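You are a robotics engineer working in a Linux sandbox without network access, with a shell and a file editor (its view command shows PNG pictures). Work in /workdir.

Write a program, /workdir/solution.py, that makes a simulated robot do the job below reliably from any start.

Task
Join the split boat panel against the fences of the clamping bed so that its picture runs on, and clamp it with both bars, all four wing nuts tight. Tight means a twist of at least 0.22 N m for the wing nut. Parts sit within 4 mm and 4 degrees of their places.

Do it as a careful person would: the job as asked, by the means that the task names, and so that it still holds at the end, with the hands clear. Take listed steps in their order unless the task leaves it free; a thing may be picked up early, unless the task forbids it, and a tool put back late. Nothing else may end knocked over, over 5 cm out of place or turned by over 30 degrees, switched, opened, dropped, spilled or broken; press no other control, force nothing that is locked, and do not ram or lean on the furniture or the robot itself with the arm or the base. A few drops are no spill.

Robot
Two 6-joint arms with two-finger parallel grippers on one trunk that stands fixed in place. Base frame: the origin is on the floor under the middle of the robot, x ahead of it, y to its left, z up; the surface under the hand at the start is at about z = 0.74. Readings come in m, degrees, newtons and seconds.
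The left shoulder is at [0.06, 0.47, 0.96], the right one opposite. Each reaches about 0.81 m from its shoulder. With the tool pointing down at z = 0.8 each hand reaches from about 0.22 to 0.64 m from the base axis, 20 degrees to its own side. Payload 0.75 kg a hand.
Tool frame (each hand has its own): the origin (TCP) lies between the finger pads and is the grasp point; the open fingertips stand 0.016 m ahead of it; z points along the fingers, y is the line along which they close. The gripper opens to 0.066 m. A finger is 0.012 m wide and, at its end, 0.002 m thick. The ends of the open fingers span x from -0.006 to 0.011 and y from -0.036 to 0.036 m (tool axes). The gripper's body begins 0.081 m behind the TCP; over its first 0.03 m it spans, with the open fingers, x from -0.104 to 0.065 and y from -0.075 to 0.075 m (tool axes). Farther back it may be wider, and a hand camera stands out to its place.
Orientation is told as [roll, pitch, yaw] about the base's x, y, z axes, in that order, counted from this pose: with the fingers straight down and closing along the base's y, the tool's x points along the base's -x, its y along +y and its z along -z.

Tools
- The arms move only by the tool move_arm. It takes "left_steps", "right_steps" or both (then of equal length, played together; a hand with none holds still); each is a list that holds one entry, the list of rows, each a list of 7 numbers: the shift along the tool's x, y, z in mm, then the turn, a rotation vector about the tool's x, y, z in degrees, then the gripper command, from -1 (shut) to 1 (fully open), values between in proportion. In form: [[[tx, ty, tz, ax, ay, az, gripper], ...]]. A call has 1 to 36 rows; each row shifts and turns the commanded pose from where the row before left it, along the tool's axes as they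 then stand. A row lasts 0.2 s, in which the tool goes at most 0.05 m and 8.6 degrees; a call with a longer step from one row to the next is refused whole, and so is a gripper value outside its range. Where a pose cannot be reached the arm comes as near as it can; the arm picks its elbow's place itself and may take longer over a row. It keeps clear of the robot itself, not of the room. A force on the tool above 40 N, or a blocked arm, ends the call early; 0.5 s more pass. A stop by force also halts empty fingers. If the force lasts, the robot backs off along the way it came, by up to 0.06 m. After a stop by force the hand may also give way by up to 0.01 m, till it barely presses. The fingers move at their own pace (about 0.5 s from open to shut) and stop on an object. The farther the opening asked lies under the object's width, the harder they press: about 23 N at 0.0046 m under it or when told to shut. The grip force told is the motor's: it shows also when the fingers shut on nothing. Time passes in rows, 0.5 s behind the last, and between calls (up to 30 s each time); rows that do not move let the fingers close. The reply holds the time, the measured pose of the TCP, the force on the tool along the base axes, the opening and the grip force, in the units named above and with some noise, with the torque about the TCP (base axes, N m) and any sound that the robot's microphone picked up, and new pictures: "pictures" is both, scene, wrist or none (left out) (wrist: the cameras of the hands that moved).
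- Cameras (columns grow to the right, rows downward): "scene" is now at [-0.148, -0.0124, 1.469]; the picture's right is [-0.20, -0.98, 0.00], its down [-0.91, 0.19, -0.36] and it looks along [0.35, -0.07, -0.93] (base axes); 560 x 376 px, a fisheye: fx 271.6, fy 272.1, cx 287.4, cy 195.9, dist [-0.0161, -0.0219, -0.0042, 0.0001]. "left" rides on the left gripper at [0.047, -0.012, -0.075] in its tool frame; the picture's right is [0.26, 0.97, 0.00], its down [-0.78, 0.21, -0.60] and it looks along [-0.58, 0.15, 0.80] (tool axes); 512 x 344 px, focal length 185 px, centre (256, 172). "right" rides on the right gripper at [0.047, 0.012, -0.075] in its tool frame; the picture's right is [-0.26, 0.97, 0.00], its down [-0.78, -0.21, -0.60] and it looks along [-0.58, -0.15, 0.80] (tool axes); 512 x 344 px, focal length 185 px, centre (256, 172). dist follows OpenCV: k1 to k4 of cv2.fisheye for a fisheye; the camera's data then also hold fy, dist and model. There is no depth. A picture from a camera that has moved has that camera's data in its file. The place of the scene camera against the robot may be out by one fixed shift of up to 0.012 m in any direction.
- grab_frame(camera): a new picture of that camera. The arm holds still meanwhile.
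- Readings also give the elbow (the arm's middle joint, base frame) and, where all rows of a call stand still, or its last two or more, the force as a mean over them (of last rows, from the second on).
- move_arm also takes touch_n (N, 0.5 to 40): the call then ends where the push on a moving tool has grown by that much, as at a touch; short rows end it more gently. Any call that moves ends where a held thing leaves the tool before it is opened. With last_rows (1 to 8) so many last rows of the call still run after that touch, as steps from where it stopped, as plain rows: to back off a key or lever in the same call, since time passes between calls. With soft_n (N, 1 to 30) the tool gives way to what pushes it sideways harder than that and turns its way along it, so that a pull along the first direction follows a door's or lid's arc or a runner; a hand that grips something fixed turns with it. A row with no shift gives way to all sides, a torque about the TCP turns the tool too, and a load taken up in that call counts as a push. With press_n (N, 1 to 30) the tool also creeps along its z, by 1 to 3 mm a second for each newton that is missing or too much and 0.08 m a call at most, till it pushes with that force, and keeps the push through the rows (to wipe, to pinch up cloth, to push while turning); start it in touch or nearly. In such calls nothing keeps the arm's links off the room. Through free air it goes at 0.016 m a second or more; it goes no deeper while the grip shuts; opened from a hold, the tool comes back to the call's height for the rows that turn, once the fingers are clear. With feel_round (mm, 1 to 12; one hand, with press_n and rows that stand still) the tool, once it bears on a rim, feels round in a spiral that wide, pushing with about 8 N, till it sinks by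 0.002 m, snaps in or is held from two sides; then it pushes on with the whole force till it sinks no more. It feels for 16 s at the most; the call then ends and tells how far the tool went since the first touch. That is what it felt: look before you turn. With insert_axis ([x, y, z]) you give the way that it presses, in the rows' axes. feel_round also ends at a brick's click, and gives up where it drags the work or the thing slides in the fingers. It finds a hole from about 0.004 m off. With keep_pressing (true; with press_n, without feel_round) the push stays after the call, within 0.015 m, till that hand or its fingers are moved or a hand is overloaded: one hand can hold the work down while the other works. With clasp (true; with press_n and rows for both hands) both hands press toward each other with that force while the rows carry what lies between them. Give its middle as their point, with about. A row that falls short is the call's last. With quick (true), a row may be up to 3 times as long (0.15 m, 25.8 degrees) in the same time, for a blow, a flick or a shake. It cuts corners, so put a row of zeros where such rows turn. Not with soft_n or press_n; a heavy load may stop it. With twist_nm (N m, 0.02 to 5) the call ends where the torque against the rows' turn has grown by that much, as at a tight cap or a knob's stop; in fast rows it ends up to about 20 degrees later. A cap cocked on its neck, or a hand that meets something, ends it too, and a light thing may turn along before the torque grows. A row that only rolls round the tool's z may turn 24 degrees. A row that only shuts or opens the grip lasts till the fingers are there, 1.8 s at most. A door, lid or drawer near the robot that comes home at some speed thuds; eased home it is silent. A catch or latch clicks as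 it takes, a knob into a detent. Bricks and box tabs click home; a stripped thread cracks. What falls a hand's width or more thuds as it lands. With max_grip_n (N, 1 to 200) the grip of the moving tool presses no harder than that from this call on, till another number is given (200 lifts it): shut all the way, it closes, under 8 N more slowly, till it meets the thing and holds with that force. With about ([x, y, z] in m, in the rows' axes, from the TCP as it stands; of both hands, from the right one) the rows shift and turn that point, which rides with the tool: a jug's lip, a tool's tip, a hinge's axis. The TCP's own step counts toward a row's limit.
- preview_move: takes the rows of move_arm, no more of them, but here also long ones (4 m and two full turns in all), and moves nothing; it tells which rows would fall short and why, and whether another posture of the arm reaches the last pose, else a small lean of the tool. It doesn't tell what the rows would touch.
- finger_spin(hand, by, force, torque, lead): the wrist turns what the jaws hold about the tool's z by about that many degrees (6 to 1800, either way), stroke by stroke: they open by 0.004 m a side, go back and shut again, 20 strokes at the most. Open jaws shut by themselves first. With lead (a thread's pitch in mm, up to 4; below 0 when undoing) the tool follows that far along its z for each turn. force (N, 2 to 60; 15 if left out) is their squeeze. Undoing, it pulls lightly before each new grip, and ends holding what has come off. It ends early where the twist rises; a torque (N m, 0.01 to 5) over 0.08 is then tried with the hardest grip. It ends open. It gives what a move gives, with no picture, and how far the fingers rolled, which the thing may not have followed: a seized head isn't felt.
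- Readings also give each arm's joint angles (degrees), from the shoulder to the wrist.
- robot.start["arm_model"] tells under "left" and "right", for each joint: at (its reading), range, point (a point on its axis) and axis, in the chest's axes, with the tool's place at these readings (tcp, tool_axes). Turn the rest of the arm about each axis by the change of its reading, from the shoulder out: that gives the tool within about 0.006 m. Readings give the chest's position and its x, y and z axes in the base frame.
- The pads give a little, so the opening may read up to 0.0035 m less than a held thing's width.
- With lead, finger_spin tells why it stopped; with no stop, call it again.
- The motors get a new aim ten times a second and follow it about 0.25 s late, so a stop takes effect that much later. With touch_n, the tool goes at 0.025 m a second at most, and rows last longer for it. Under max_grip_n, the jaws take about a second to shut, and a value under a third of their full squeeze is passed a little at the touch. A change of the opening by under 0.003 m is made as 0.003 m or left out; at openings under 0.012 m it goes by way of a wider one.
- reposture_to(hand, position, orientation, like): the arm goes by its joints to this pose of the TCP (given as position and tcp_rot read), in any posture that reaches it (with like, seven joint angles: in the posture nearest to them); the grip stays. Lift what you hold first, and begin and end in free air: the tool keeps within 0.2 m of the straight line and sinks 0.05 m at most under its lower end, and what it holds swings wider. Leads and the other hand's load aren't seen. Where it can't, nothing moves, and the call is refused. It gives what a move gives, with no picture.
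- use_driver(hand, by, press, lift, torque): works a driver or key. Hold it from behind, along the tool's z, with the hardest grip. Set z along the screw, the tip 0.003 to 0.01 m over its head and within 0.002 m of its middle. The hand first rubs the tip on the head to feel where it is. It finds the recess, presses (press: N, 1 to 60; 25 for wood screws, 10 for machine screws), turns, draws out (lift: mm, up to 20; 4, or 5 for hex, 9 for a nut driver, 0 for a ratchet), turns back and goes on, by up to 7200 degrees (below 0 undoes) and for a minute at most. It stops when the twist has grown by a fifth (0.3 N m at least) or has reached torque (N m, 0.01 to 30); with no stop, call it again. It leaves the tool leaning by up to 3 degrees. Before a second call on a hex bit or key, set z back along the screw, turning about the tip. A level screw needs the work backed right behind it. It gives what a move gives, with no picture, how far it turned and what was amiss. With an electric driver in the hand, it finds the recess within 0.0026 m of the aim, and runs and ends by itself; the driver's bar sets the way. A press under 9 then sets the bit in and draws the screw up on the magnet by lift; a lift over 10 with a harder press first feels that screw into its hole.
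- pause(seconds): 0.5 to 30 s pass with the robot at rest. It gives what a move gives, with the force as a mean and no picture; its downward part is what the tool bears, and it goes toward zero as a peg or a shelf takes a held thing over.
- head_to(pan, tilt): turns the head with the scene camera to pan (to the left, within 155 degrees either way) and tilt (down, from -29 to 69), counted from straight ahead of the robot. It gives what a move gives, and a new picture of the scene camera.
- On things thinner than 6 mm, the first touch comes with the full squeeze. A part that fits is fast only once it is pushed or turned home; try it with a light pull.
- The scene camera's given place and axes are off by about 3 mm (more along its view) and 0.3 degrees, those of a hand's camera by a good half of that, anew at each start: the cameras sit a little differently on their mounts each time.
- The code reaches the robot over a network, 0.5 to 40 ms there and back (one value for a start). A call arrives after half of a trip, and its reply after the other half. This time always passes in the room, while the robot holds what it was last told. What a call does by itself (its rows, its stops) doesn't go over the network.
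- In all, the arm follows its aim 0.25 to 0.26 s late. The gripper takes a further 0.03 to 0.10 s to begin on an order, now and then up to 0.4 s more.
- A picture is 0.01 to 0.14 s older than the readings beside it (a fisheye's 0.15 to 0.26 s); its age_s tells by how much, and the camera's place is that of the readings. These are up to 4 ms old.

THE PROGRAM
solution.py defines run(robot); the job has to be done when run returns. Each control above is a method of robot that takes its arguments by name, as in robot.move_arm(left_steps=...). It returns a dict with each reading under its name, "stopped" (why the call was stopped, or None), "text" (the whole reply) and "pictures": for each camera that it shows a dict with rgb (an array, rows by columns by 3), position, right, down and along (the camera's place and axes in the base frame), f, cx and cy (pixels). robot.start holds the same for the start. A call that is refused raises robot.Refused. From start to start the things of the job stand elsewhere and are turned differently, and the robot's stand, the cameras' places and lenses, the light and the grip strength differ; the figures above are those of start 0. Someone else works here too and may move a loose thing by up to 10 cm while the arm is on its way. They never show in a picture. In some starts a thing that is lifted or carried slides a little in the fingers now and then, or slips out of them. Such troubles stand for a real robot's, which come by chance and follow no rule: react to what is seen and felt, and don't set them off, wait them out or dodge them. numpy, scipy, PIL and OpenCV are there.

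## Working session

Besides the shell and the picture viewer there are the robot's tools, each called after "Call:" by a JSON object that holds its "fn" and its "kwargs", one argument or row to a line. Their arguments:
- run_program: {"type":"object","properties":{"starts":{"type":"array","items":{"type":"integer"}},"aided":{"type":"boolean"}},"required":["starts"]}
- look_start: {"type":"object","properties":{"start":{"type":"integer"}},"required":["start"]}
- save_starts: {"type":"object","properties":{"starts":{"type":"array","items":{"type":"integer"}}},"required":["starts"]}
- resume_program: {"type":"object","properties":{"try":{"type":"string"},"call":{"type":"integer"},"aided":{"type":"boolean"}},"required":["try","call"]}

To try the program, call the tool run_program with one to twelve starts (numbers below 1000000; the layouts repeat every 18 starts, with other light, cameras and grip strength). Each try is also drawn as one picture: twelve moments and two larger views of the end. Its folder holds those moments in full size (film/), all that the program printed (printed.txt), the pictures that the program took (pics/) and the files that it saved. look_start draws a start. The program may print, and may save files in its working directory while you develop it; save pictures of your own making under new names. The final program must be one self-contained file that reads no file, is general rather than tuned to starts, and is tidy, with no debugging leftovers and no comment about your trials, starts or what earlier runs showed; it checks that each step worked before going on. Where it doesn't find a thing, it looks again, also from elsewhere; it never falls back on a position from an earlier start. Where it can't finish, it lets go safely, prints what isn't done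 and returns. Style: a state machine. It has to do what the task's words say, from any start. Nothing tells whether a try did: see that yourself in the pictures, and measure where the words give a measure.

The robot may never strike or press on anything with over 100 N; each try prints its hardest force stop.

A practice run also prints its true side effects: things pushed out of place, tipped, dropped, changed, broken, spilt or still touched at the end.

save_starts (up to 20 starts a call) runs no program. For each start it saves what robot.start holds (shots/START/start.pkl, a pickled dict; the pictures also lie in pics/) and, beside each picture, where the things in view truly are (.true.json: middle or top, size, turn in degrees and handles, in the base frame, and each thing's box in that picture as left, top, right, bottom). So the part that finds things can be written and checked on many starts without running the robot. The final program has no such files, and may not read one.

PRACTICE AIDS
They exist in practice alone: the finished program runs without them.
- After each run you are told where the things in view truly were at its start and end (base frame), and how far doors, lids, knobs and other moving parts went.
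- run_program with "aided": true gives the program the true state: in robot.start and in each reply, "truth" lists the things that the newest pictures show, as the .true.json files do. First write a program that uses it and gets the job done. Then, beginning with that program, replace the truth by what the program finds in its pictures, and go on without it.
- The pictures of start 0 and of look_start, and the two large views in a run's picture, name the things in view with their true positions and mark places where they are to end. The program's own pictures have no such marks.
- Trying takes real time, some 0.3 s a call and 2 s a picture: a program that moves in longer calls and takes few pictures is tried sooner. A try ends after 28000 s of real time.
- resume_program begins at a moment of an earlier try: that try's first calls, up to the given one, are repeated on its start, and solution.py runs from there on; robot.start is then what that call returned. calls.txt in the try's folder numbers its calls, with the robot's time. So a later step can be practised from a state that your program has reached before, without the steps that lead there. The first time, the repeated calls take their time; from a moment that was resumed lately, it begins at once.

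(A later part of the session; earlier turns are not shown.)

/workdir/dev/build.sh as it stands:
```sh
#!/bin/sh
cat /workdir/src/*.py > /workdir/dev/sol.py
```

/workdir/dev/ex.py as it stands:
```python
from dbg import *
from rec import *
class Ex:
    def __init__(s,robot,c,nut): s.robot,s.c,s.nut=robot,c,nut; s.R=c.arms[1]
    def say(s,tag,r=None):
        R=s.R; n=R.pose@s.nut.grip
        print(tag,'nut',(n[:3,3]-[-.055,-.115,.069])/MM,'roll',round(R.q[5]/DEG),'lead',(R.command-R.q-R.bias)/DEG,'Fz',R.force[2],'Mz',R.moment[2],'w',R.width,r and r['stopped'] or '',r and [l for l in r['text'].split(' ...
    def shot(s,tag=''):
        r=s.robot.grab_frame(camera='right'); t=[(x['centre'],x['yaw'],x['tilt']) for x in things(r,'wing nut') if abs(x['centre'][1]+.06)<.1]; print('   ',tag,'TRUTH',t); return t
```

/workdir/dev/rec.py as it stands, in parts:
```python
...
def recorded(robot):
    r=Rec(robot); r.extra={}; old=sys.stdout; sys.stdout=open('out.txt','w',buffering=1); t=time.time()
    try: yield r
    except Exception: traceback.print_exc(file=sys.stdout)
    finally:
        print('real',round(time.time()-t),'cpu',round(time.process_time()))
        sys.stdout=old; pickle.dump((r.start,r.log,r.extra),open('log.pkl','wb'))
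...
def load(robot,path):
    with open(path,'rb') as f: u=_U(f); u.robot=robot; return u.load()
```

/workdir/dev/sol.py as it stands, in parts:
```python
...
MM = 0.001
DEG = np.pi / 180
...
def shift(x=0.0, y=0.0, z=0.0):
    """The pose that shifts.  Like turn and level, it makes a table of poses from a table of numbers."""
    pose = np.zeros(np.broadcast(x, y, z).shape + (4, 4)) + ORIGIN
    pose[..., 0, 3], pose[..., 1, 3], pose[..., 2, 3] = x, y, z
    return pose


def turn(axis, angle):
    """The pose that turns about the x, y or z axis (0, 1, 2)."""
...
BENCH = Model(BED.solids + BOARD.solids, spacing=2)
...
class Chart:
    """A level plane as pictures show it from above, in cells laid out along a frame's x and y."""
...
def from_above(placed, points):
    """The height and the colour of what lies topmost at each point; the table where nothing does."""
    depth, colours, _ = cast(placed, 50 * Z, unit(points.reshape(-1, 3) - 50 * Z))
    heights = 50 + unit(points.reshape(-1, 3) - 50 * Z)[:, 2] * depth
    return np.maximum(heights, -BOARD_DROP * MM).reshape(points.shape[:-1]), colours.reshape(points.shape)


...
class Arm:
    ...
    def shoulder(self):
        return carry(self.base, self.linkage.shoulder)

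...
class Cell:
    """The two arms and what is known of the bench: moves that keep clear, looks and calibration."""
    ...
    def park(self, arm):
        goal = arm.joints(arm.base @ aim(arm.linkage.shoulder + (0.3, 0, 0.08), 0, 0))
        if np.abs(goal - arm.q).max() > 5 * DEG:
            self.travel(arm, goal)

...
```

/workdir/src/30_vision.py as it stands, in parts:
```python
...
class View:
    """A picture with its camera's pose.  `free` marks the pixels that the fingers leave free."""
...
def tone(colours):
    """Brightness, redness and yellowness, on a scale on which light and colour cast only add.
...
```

```bash
cd /workdir; cat layouts.txt | head -150; cat dev/dbg.py dev/mont.py dev/s3.py dev/n1.py; ls runs
```

```text
--- 0 [0.3541, 0.3037, 1.0502] [0.3522, -0.0302, 0.9662] [-11.8, 68.8]
   blue work t-shirt [0.482, 0.602, 0.784]
   clamp leaflet  [0.736, 0.15, 0.873] -91.0 0 [0.74, 1.005] 
   clamp work boa [0.443, 0.055, 0.749] -90.0 0 [0.74, 0.759] 
   clamping bar   [0.318, -0.105, 0.762] -90.0 0 [0.752, 0.772] 
   clamping bar   [0.318, 0.215, 0.762] -90.0 0 [0.752, 0.772] 
   clamping bed   [0.473, 0.055, 0.786] -90.0 0 [0.752, 0.821] 
   red sail piece [0.478, 0.266, 0.762] -90.0 0 [0.752, 0.772] 
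   sprig piece    [0.478, 0.352, 0.762] -90.0 0 [0.752, 0.772] 
   sun piece      [0.474, -0.245, 0.762] 92.0 0 [0.752, 0.772] 
   white sail pie [0.478, -0.15, 0.762] -90.0 0 [0.752, 0.772] 
   wing nut       [0.421, -0.339, 0.761] 8.0 90 [0.752, 0.77] 
   wing nut       [0.425, 0.469, 0.749] -86.0 90 [0.734, 0.765] 
   wing nut       [0.493, -0.329, 0.761] -166.0 90 [0.752, 0.77] 
   wing nut       [0.594, 0.426, 0.761] 48.0 90 [0.752, 0.77] 
--- 1 [0.3712, 0.2483, 1.0064] [0.2794, -0.0786, 1.0651] [-22.7, 68.8]
   blue work t-shirt [0.482, 0.552, 0.784]
   clamp work boa [0.443, 0.005, 0.749] -90.0 0 [0.74, 0.759] 
   clamping bar   [0.31, -0.134, 0.762] 83.0 0 [0.752, 0.772] 
   clamping bar   [0.318, 0.165, 0.762] -90.0 0 [0.752, 0.772] 
   clamping bed   [0.473, 0.005, 0.786] -90.0 0 [0.752, 0.821] 
   red sail piece [0.491, 0.189, 0.762] -88.0 0 [0.752, 0.772] 
   sprig piece    [0.478, 0.302, 0.762] -90.0 0 [0.752, 0.772] 
   sun piece      [0.478, -0.283, 0.762] -90.0 0 [0.752, 0.772] 
   white sail pie [0.478, -0.2, 0.762] -90.0 0 [0.752, 0.772] 
   wing nut       [0.336, -0.33, 0.761] -153.0 90 [0.752, 0.77] 
   wing nut       [0.457, 0.386, 0.761] 77.0 90 [0.752, 0.77] 
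   wing nut       [0.543, 0.39, 0.761] -70.0 90 [0.752, 0.77] 
--- 2 [0.3773, 0.2716, 1.0096] [0.3501, -0.0506, 0.9974] [21.6, 58.8]
   blue work t-shirt [0.482, 0.603, 0.784]
   clamp leaflet  [0.737, 0.006, 0.873] -90.0 0 [0.74, 1.005] 
   clamp work boa [0.443, 0.055, 0.749] -90.0 0 [0.74, 0.759] 
   clamping bar   [0.301, 0.331, 0.762] 98.0 0 [0.752, 0.772] 
   clamping bar   [0.318, -0.105, 0.762] -90.0 0 [0.752, 0.772] 
   clamping bed   [0.473, 0.055, 0.786] -90.0 0 [0.752, 0.821] 
   red sail piece [0.478, 0.266, 0.762] -90.0 0 [0.752, 0.772] 
   sprig piece    [0.478, 0.352, 0.762] -90.0 0 [0.752, 0.772] 
   sun piece      [0.573, -0.347, 0.762] -172.0 0 [0.752, 0.772] 
   white sail pie [0.478, -0.15, 0.762] -90.0 0 [0.752, 0.772] 
   wing nut       [0.397, 0.462, 0.752] 1.0 73 [0.74, 0.764] 
   wing nut       [0.413, -0.31, 0.764] -90.0 0 [0.752, 0.776] 
   wing nut       [0.473, -0.318, 0.761] 123.0 90 [0.752, 0.77] 
--- 3 [0.3217, 0.1483, 1.018] [0.329, -0.1309, 1.0312] [9.8, 39.2]
   clamp work boa [0.493, -0.045, 0.749] -90.0 0 [0.74, 0.759] 
   clamping bar   [0.314, 0.164, 0.753] -89.0 90 [0.74, 0.766] 
   clamping bar   [0.368, -0.205, 0.762] -90.0 0 [0.752, 0.772] 
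   clamping bed   [0.523, -0.045, 0.786] -90.0 0 [0.752, 0.821] 
   red sail piece [0.518, 0.179, 0.762] -84.0 0 [0.752, 0.772] 
   sprig piece    [0.528, 0.252, 0.762] -90.0 0 [0.752, 0.772] 
   sun piece      [0.528, -0.334, 0.762] -90.0 0 [0.752, 0.772] 
   white sail pie [0.528, -0.25, 0.762] -90.0 0 [0.752, 0.772] 
   wing nut       [0.391, -0.437, 0.761] 23.0 90 [0.752, 0.77] 
   wing nut       [0.455, 0.339, 0.761] -100.0 90 [0.752, 0.77] 
   wing nut       [0.527, 0.318, 0.761] 57.0 90 [0.752, 0.77] 
   wing nut       [0.583, -0.398, 0.761] -63.0 90 [0.752, 0.77] 
--- 4 [0.322, 0.1487, 1.0473] [0.3806, -0.1736, 0.9958] [11.3, 42.4]
   clamp leaflet  [0.686, 0.038, 0.873] -83.0 0 [0.74, 1.005] 
   clamp work boa [0.393, -0.045, 0.749] -90.0 0 [0.74, 0.759] 
   clamping bar   [0.238, 0.171, 0.761] 108.0 12 [0.74, 0.782] 
   clamping bar   [0.268, -0.205, 0.762] -90.0 0 [0.752, 0.772] 
   clamping bed   [0.423, -0.045, 0.786] -90.0 0 [0.752, 0.821] 
   red sail piece [0.428, 0.166, 0.762] -90.0 0 [0.752, 0.772] 
   sprig piece    [0.428, 0.252, 0.762] -90.0 0 [0.752, 0.772] 
   sun piece      [0.407, -0.391, 0.762] -3.0 0 [0.752, 0.772] 
   white sail pie [0.428, -0.25, 0.762] -90.0 0 [0.752, 0.772] 
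   wing nut       [0.297, 0.364, 0.75] -39.0 87 [0.733, 0.767] 
   wing nut       [0.329, -0.463, 0.747] -20.0 126 [0.73, 0.764] 
   wing nut       [0.483, 0.321, 0.761] 44.0 90 [0.752, 0.77] 
   wing nut       [0.504, -0.391, 0.761] 51.0 90 [0.752, 0.77] 
--- 5 [0.3465, 0.0751, 1.0295] [0.3363, -0.2489, 1.061] [8.0, 51.2]
   blue work t-shirt [0.532, 0.403, 0.784]
   clamp work boa [0.494, -0.145, 0.749] -90.0 0 [0.74, 0.759] 
   clamping bar   [0.368, -0.305, 0.762] -90.0 0 [0.752, 0.772] 
   clamping bar   [0.368, 0.015, 0.762] -90.0 0 [0.752, 0.772] 
   clamping bed   [0.523, -0.145, 0.786] -90.0 0 [0.752, 0.821] 
   red sail piece [0.528, 0.066, 0.762] -90.0 0 [0.752, 0.772] 
   sprig piece    [0.528, 0.152, 0.762] -90.0 0 [0.752, 0.772] 
   sun piece      [0.528, -0.433, 0.762] -90.0 0 [0.752, 0.772] 
   white sail pie [0.528, -0.35, 0.762] -90.0 0 [0.752, 0.772] 
   wing nut       [0.393, 0.198, 0.761] 129.0 90 [0.752, 0.77] 
   wing nut       [0.441, -0.506, 0.761] -177.0 90 [0.752, 0.77] 
   wing nut       [0.591, 0.239, 0.761] -5.0 90 [0.752, 0.77] 
   wing nut       [0.63, -0.538, 0.761] 28.0 90 [0.752, 0.77] 
--- 6 [0.3225, 0.147, 1.0652] [0.2698, -0.1083, 1.0824] [-11.9, 32.5]
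   clamp work boa [0.493, -0.045, 0.749] -90.0 0 [0.74, 0.759] 
   clamping bar   [0.333, 0.159, 0.76] 104.0 13 [0.74, 0.78] 
   clamping bar   [0.368, -0.205, 0.762] -90.0 0 [0.752, 0.772] 
   clamping bed   [0.523, -0.045, 0.786] -90.0 0 [0.752, 0.821] 
   red sail piece [0.497, 0.172, 0.762] -99.0 0 [0.752, 0.772] 
   sprig piece    [0.528, 0.252, 0.762] -90.0 0 [0.752, 0.772] 
   sun piece      [0.528, -0.334, 0.762] -90.0 0 [0.752, 0.772] 
   white sail pie [0.528, -0.25, 0.762] -90.0 0 [0.752, 0.772] 
   wing nut       [0.43, -0.452, 0.75] -157.0 86 [0.733, 0.767] 
   wing nut       [0.468, 0.364, 0.75] -12.0 89 [0.733, 0.766] 
   wing nut       [0.531, -0.44, 0.761] -123.0 90 [0.752, 0.77] 
   wing nut       [0.571, 0.379, 0.748] 111.0 118 [0.734, 0.761] 
--- 7 [0.3477, 0.2333, 1.0446] [0.3425, -0.0885, 1.0165] [-8.9, 64.0]
   blue work t-shirt [0.532, 0.552, 0.784]
   clamp work boa [0.493, 0.005, 0.749] -90.0 0 [0.74, 0.759] 
   clamping bar   [0.314, 0.161, 0.753] 91.0 90 [0.74, 0.766] 
   clamping bar   [0.368, -0.155, 0.762] -90.0 0 [0.752, 0.772] 
   clamping bed   [0.523, 0.005, 0.786] -90.0 0 [0.752, 0.821] 
   red sail piece [0.528, 0.216, 0.762] -90.0 0 [0.752, 0.772] 
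   sprig piece    [0.528, 0.302, 0.762] -90.0 0 [0.752, 0.772] 
   sun piece      [0.528, -0.283, 0.762] -90.0 0 [0.752, 0.772] 
   white sail pie [0.528, -0.2, 0.762] -90.0 0 [0.752, 0.772] 
   wing nut       [0.416, 0.399, 0.761] -48.0 90 [0.752, 0.77] 
   wing nut       [0.431, -0.379, 0.761] 111.0 90 [0.752, 0.77] 
   wing nut       [0.627, 0.359, 0.761] 106.0 90 [0.752, 0.77] 
   wing nut       [0.657, -0.371, 0.75] -149.0 89 [0.733, 0.766] 
--- 8 [0.3315, 0.1251, 0.9989] [0.3275, -0.134, 1.0055] [3.0, 49.1]
   clamp work boa [0.493, -0.045, 0.749] -90.0 0 [0.74, 0.759] 
   clamping bar   [0.346, -0.248, 0.762] 95.0 0 [0.752, 0.772] 
   clamping bar   [0.354, 0.09, 0.762] -80.0 0 [0.752, 0.772] 
   clamping bed   [0.523, -0.045, 0.786] -90.0 0 [0.752, 0.821] 
   red sail piece [0.528, 0.166, 0.762] -90.0 0 [0.752, 0.772] 
   sprig piece    [0.528, 0.252, 0.762] -90.0 0 [0.752, 0.772] 
   sun piece      [0.632, -0.458, 0.758] 97.0 22 [0.74, 0.776] 
   white sail pie [0.528, -0.25, 0.762] -90.0 0 [0.752, 0.772] 
   wing nut       [0.406, -0.361, 0.761] 30.0 90 [0.752, 0.77] 
   wing nut       [0.604, 0.317, 0.761] 150.0 90 [0.752, 0.77] 
--- 9 [0.3333, 0.7124, 1.0666] [0.3638, -0.2063, 1.0068] [-11.0, 47.1]
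   clamp work boa [0.593, -0.095, 0.749] -90.0 0 [0.74, 0.759] 
   clamping bar   [0.458, 0.042, 0.762] 78.0 0 [0.752, 0.772] 
   clamping bar   [0.468, -0.255, 0.762] -90.0 0 [0.752, 0.772] 
   clamping bed   [0.623, -0.095, 0.786] -90.0 0 [0.752, 0.821] 
   folded work t- [0.613, 0.796, 0.769] -89.0 0 [0.76, 0.779] 
   folded work t- [0.63, 0.801, 0.749] -91.0 0 [0.736, 0.762] 
   red sail piece [0.628, 0.116, 0.762] -90.0 0 [0.752, 0.772] 
   sprig piece    [0.688, 0.23, 0.762] -84.0 0 [0.752, 0.772] 
   sun piece      [0.628, -0.384, 0.762] -90.0 0 [0.752, 0.772] 
   white sail pie [0.628, -0.3, 0.762] -90.0 0 [0.752, 0.772] 
   wing nut       [0.619, -0.452, 0.761] 36.0 90 [0.752, 0.77] 
--- 10 [0.3203, 0.1513, 1.026] [0.3283, -0.134, 1.0553] [5.8, 68.8]
   clamp work boa [0.494, -0.045, 0.749] -90.0 0 [0.74, 0.759] 
   clamping bar   [0.331, 0.156, 0.759] -97.0 18 [0.74, 0.778] 
   clamping bar   [0.368, -0.205, 0.762] -90.0 0 [0.752, 0.772] 
   clamping bed   [0.523, -0.045, 0.786] -90.0 0 [0.752, 0.821] 
   red sail piece [0.528, 0.166, 0.762] -90.0 0 [0.752, 0.772] 
   sprig piece    [0.528, 0.252, 0.762] -90.0 0 [0.752, 0.772] 
   sun piece      [0.528, -0.333, 0.762] -90.0 0 [0.752, 0.772] 
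   white sail pie [0.506, -0.26, 0.762] -91.0 0 [0.752, 0.772] 
   wing nut       [0.427, 0.315, 0.761] -15.0 90 [0.752, 0.77] 
   wing nut       [0.48, -0.411, 0.761] 4.0 90 [0.752, 0.77] 
   wing nut       [0.594, 0.34, 0.761] 75.0 90 [0.752, 0.77] 
   wing nut       [0.642, -0.394, 0.761] 174.0 90 [0.752, 0.77] 
--- 11 [0.3148, 0.1635, 1.0537] [0.3482, -0.0637, 0.9666] [-7.8, 68.8]
   clamp work boa [0.543, 0.005, 0.749] -90.0 0 [0.74, 0.759] 
   clamping bar   [0.397, 0.14, 0.762] -90.0 0 [0.752, 0.772] 
   clamping bar   [0.418, -0.155, 0.762] -90.0 0 [0.752, 0.772] 
from sol import *
import sol, pickle, sys, glob, time
from mont import mont
np.set_printoptions(suppress=True,linewidth=200,precision=2)
def draw(view,placed,s=2,others=(),scale=1,box=None):
    im=cv2.resize(view.rgb[...,::-1],None,fx=s,fy=s,interpolation=cv2.INTER_CUBIC)
    for k,(m,p) in enumerate(placed):
        e=find_edges(view,m,p,[*placed[:k],*placed[k+1:],*others],scale,3); uv=view.project(carry(p,e.points))
        good=(e.quality>0.3)&(np.linalg.norm(uv-e.pixels,axis=1)<1.2*scale)
        for a,g in zip(uv,good): cv2.circle(im,tuple((a*s*8-4).astype(int)),7,(0,255,0) if g else (255,0,255),-1,cv2.LINE_AA,3)
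    if box is not None:
        c,r=box; x0=int(max(0,c[0]-r)*s); y0=int(max(0,c[1]-r)*s); im=im[y0:y0+int(2*r*s),x0:x0+int(2*r*s)]
    return im
def render(view,placed):
    h,w=view.free.shape; px=np.stack(np.meshgrid(np.arange(w)+.5,np.arange(h)+.5),-1)
    d,c,k=cast(placed,view.pose[:3,3],view.rays(px)); return d.reshape(h,w),c.reshape(h,w,3),k.reshape(h,w)
def sfm_views(run):
    import t4
    V,_=t4.views(run); out=[]
    for v in V:
        w=View(dict(rgb=v['rgb'],right=v['R'][:,0],down=v['R'][:,1],along=v['R'][:,2],position=v['c'],f=v['f'],cx=v['cx'],cy=v['cy']))
        w.free=~v['mask']; w.read=w.pose.copy(); w.true=frame(v['RR'].T,v['C']); w.side=v['h']; w.st=v['st']; out.append(w)
    return out
import sys,cv2,numpy as np
def mont(ims,cols,scale=1,labels=None):
    ims=[cv2.resize(i,None,fx=scale,fy=scale,interpolation=cv2.INTER_CUBIC if scale>1 else cv2.INTER_AREA) if scale!=1 else i.copy() for i in ims]
    h=max(i.shape[0] for i in ims); w=max(i.shape[1] for i in ims)
    rows=(len(ims)+cols-1)//cols
    out=np.zeros((rows*h,cols*w,3),np.uint8)
    for k,i in enumerate(ims):
        if labels: cv2.putText(i,str(labels[k]),(3,14),0,0.5,(0,255,255),1)
        out[k//cols*h:k//cols*h+i.shape[0],k%cols*w:k%cols*w+i.shape[1]]=i
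    return out
if __name__=='__main__':
    out,cols,scale=sys.argv[1],int(sys.argv[2]),float(sys.argv[3])
    fs=sys.argv[4:]
    ims=[cv2.imread(f) for f in fs]
    ims=[np.ascontiguousarray(i[::-1,::-1]) if i.shape[0]==344 else i for i in ims]
    cv2.imwrite(out,mont(ims,cols,scale,[f.split('/')[-1][:-4] for f in fs]))
from dbg import *
M=np.array([[1,0,0],[0,1,1.8],[0,0,1]])
def show(f):
    R=f.pose[:3,:3]; return '(%d,%d,%d|%d/%d s%.2f w%.2f)'%(*np.round(f.pose[:3,3]/MM),heading(R[:,0])/DEG,np.arccos(np.clip(R[2,2],-1,1))/DEG,f.share,f.worth)
for s in map(int,sys.argv[1:]):
    keep=pickle.load(open(f'/workdir/runs/009_start{s}/log.pkl','rb'))[2]
    V=keep['survey']+[v for _,v,_ in keep['cal']]
    for v in V: del v.blurred; v.tint=np.float32(v.tint@np.linalg.inv(M))
    O=[(BENCH,ORIGIN)]; print('---',s); t=time.time(); W=lambda F:sorted(F,key=lambda f:-f.worth)
    for n,(m,_) in PIECES.items():
        F=W(fit_long(V,m,O,[0])); print(n[:5],*map(show,F[:5])); O+=[(m,f.pose) for f in F[:1]]
    F=W(fit_long(V,BAR,O,[0,90])); print('bar',*map(show,F[:5])); t1=time.time()
    for p in []:
        f=fit_nut(V,p,O)
        if f: f.pose=f.pose@shift(z=.012); print('nut',p[:2]/MM,show(f))
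    print('t',t1-t,time.time()-t1)
from dbg import *
keep=pickle.load(open('/workdir/runs/010_start2/log.pkl','rb'))[2]
def crop(v,p,r=.03,n=300):
    "upright virtual close-up"
    z=unit(p-v.pose[:3,3]); x=unit(np.cross(z,Z)); y=np.cross(z,x); g=np.linspace(-r,r,n)
    P=p+g[None,:,None]*x+g[:,None,None]*y; px=(v.project(P)-.5).astype(np.float32)
    im=cv2.remap(v.rgb[...,::-1],px[...,0],px[...,1],cv2.INTER_CUBIC)
    def proj(Q):
        d=Q-v.pose[:3,3]; Q=v.pose[:3,3]+d*(np.linalg.norm(p-v.pose[:3,3])/(d@z))[...,None]-p
        return (np.stack([Q@x,Q@y],-1)/r+1)/2*(n-1)
    return im,proj
if __name__=='__main__':
    ims=[crop(v,np.array(p)*MM)[0] for p in ([-60,-365,12],[0,-373,9]) for v in keep['v']]
    cv2.imwrite('/workdir/v/a.png',mont(ims,6))
002_start1
003_start0
004_start0
004_start4
005_start0
006_start0
007_start0
008_start2
009_start14
009_start15
009_start2
009_start6
009_start8
009_start9
010_start2
011_start2
012_start2
013_start2
014_start2
015_start2
016_start2
```

View /workdir/start0/pics/000_scene.png

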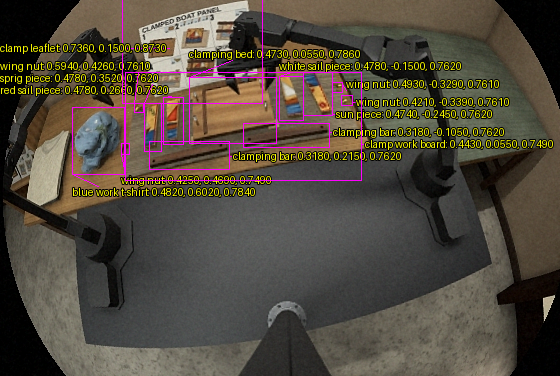

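```bash
cd /workdir/dev; sh build.sh; cat > g1.py <<'E'
from dbg import *
import json
ims=[]
for s in range(18):
    st=pickle.load(open(f'/workdir/shots/{s}/start.pkl','rb')); v=View(st['pictures']['scene'])
    t=json.load(open(glob.glob(f'/workdir/shots/{s}/pics/*scene.true.json')[0] if glob.glob(f'/workdir/shots/{s}/pics/*scene.true.json') else glob.glob(f'/workdir/shots/{s}/*scene.true.json')[0])); t=t['things'] if isinstance(t,dict) else t
    bed=[x['centre'] for x in t if x['name']=='clamping bed']
    t0=time.time(); c=Chart([v],shift(.5,0,.762),(.45,.8),.006)
    out=[]
    for W in ((1,3,3),(1,5,0),(0.5,4,2)):
      best=[]
      for yaw in np.arange(-30,31,3)*DEG:
        sp=np.stack(np.meshgrid(np.arange(-.15,.15,.006),np.arange(-.21,.21,.006),[0],indexing='ij'),-1)[:,:,0]
        T=np.float32(tone(cv2.GaussianBlur(from_above([(BENCH,turn(2,yaw))],sp)[1],(0,0),.8))*W)
        sc=cv2.matchTemplate(np.float32(np.clip(c.tones,(4.2,-1,-1),9)*W),T,cv2.TM_CCOEFF_NORMED)
        best.append(sc)
      sc=np.array(best); k,i,j=np.unravel_index(sc.argmax(),sc.shape); p=c.points[i+25,j+35]; a=sc.max(); sc[:,max(0,i-8):i+8,max(0,j-8):j+8]=0
      out.append((round(float(a),2),round(float(sc.max()),2),np.round((p[:2]-bed[0][:2])/MM),k*3-30))
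    print(s,*out,round(time.time()-t0,1))
E
python3 g1.py
```

```text
0 (0.44, 0.42, array([ 213., -303.]), np.int64(9)) (0.52, 0.48, array([ 213., -303.]), np.int64(9)) (0.5, 0.47, array([ 213., -303.]), np.int64(9)) 0.4
1 (0.38, 0.38, array([-213., -283.]), np.int64(30)) (0.49, 0.47, array([-141.,    5.]), np.int64(0)) (0.47, 0.46, array([-141.,    5.]), np.int64(0)) 0.4
2 (0.53, 0.39, array([ 9., -9.]), np.int64(0)) (0.62, 0.49, array([-3., -9.]), np.int64(0)) (0.6, 0.46, array([ 3., -9.]), np.int64(0)) 0.4
3 (0.59, 0.46, array([ 1., -5.]), np.int64(0)) (0.65, 0.57, array([-11.,  -5.]), np.int64(0)) (0.64, 0.57, array([-11.,  -5.]), np.int64(0)) 0.4
4 (0.56, 0.43, array([5., 1.]), np.int64(0)) (0.62, 0.51, array([-7.,  1.]), np.int64(0)) (0.61, 0.5, array([ 5., -5.]), np.int64(-9)) 0.4
5 (0.45, 0.44, array([  7., -13.]), np.int64(-9)) (0.55, 0.52, array([-227., -289.]), np.int64(9)) (0.55, 0.5, array([-227., -289.]), np.int64(9)) 0.4
6 (0.44, 0.43, array([1., 1.]), np.int64(0)) (0.55, 0.51, array([-221., -281.]), np.int64(9)) (0.55, 0.5, array([-221., -281.]), np.int64(9)) 0.4
7 (0.52, 0.44, array([13., -7.]), np.int64(0)) (0.61, 0.54, array([ 7., -7.]), np.int64(0)) (0.59, 0.54, array([ 7., -7.]), np.int64(0)) 0.4
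8 (0.52, 0.46, array([  7., -17.]), np.int64(-6)) (0.57, 0.56, array([-215., -293.]), np.int64(9)) (0.56, 0.56, array([-215., -293.]), np.int64(9)) 0.4
9 (0.5, 0.47, array([-291., -285.]), np.int64(9)) (0.65, 0.55, array([-291., -285.]), np.int64(9)) (0.66, 0.57, array([-291., -285.]), np.int64(9)) 0.4
10 (0.5, 0.42, array([  1., -11.]), np.int64(0)) (0.59, 0.51, array([-11., -11.]), np.int64(0)) (0.57, 0.5, array([-11., -11.]), np.int64(0)) 0.4
11 (0.46, 0.42, array([-247., -289.]), np.int64(9)) (0.6, 0.52, array([-259., -295.]), np.int64(9)) (0.6, 0.54, array([-253., -289.]), np.int64(9)) 0.4
12 (0.49, 0.41, array([ 3., -3.]), np.int64(6)) (0.57, 0.51, array([-15.,  -3.]), np.int64(0)) (0.56, 0.48, array([-15.,  -3.]), np.int64(0)) 0.4
13 (0.49, 0.43, array([13., -7.]), np.int64(-6)) (0.54, 0.52, array([-221., -289.]), np.int64(9)) (0.55, 0.53, array([-221., -289.]), np.int64(9)) 0.4
14 (0.43, 0.42, array([ -5., -35.]), np.int64(6)) (0.53, 0.51, array([-221., -287.]), np.int64(9)) (0.53, 0.5, array([-221., -287.]), np.int64(9)) 0.4
15 (0.65, 0.43, array([ 21., -19.]), np.int64(-9)) (0.71, 0.55, array([  3., -13.]), np.int64(0)) (0.71, 0.55, array([ 21., -19.]), np.int64(-9)) 0.4
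16 (0.67, 0.46, array([ 7., -9.]), np.int64(0)) (0.75, 0.51, array([ 1., -9.]), np.int64(0)) (0.74, 0.51, array([ 1., -9.]), np.int64(0)) 0.4
17 (0.48, 0.48, array([ 7., -7.]), np.int64(0)) (0.58, 0.58, array([181., 737.]), np.int64(-30)) (0.61, 0.56, array([181., 737.]), np.int64(-30)) 0.4
```

```bash
cd /workdir; cat > solution.py <<'E'
import sys; sys.path.insert(0,'/workdir/dev')
from ex import *
def run(robot):
  with recorded(robot) as robot:
    c=Cell(robot)
    for a in sorted(c.arms,key=lambda a:-a.linkage.shoulder[1]): c.park(a)
    robot.head_to(pan=0,tilt=45)
    print(robot.t)
E
```

```text
(no output)
```

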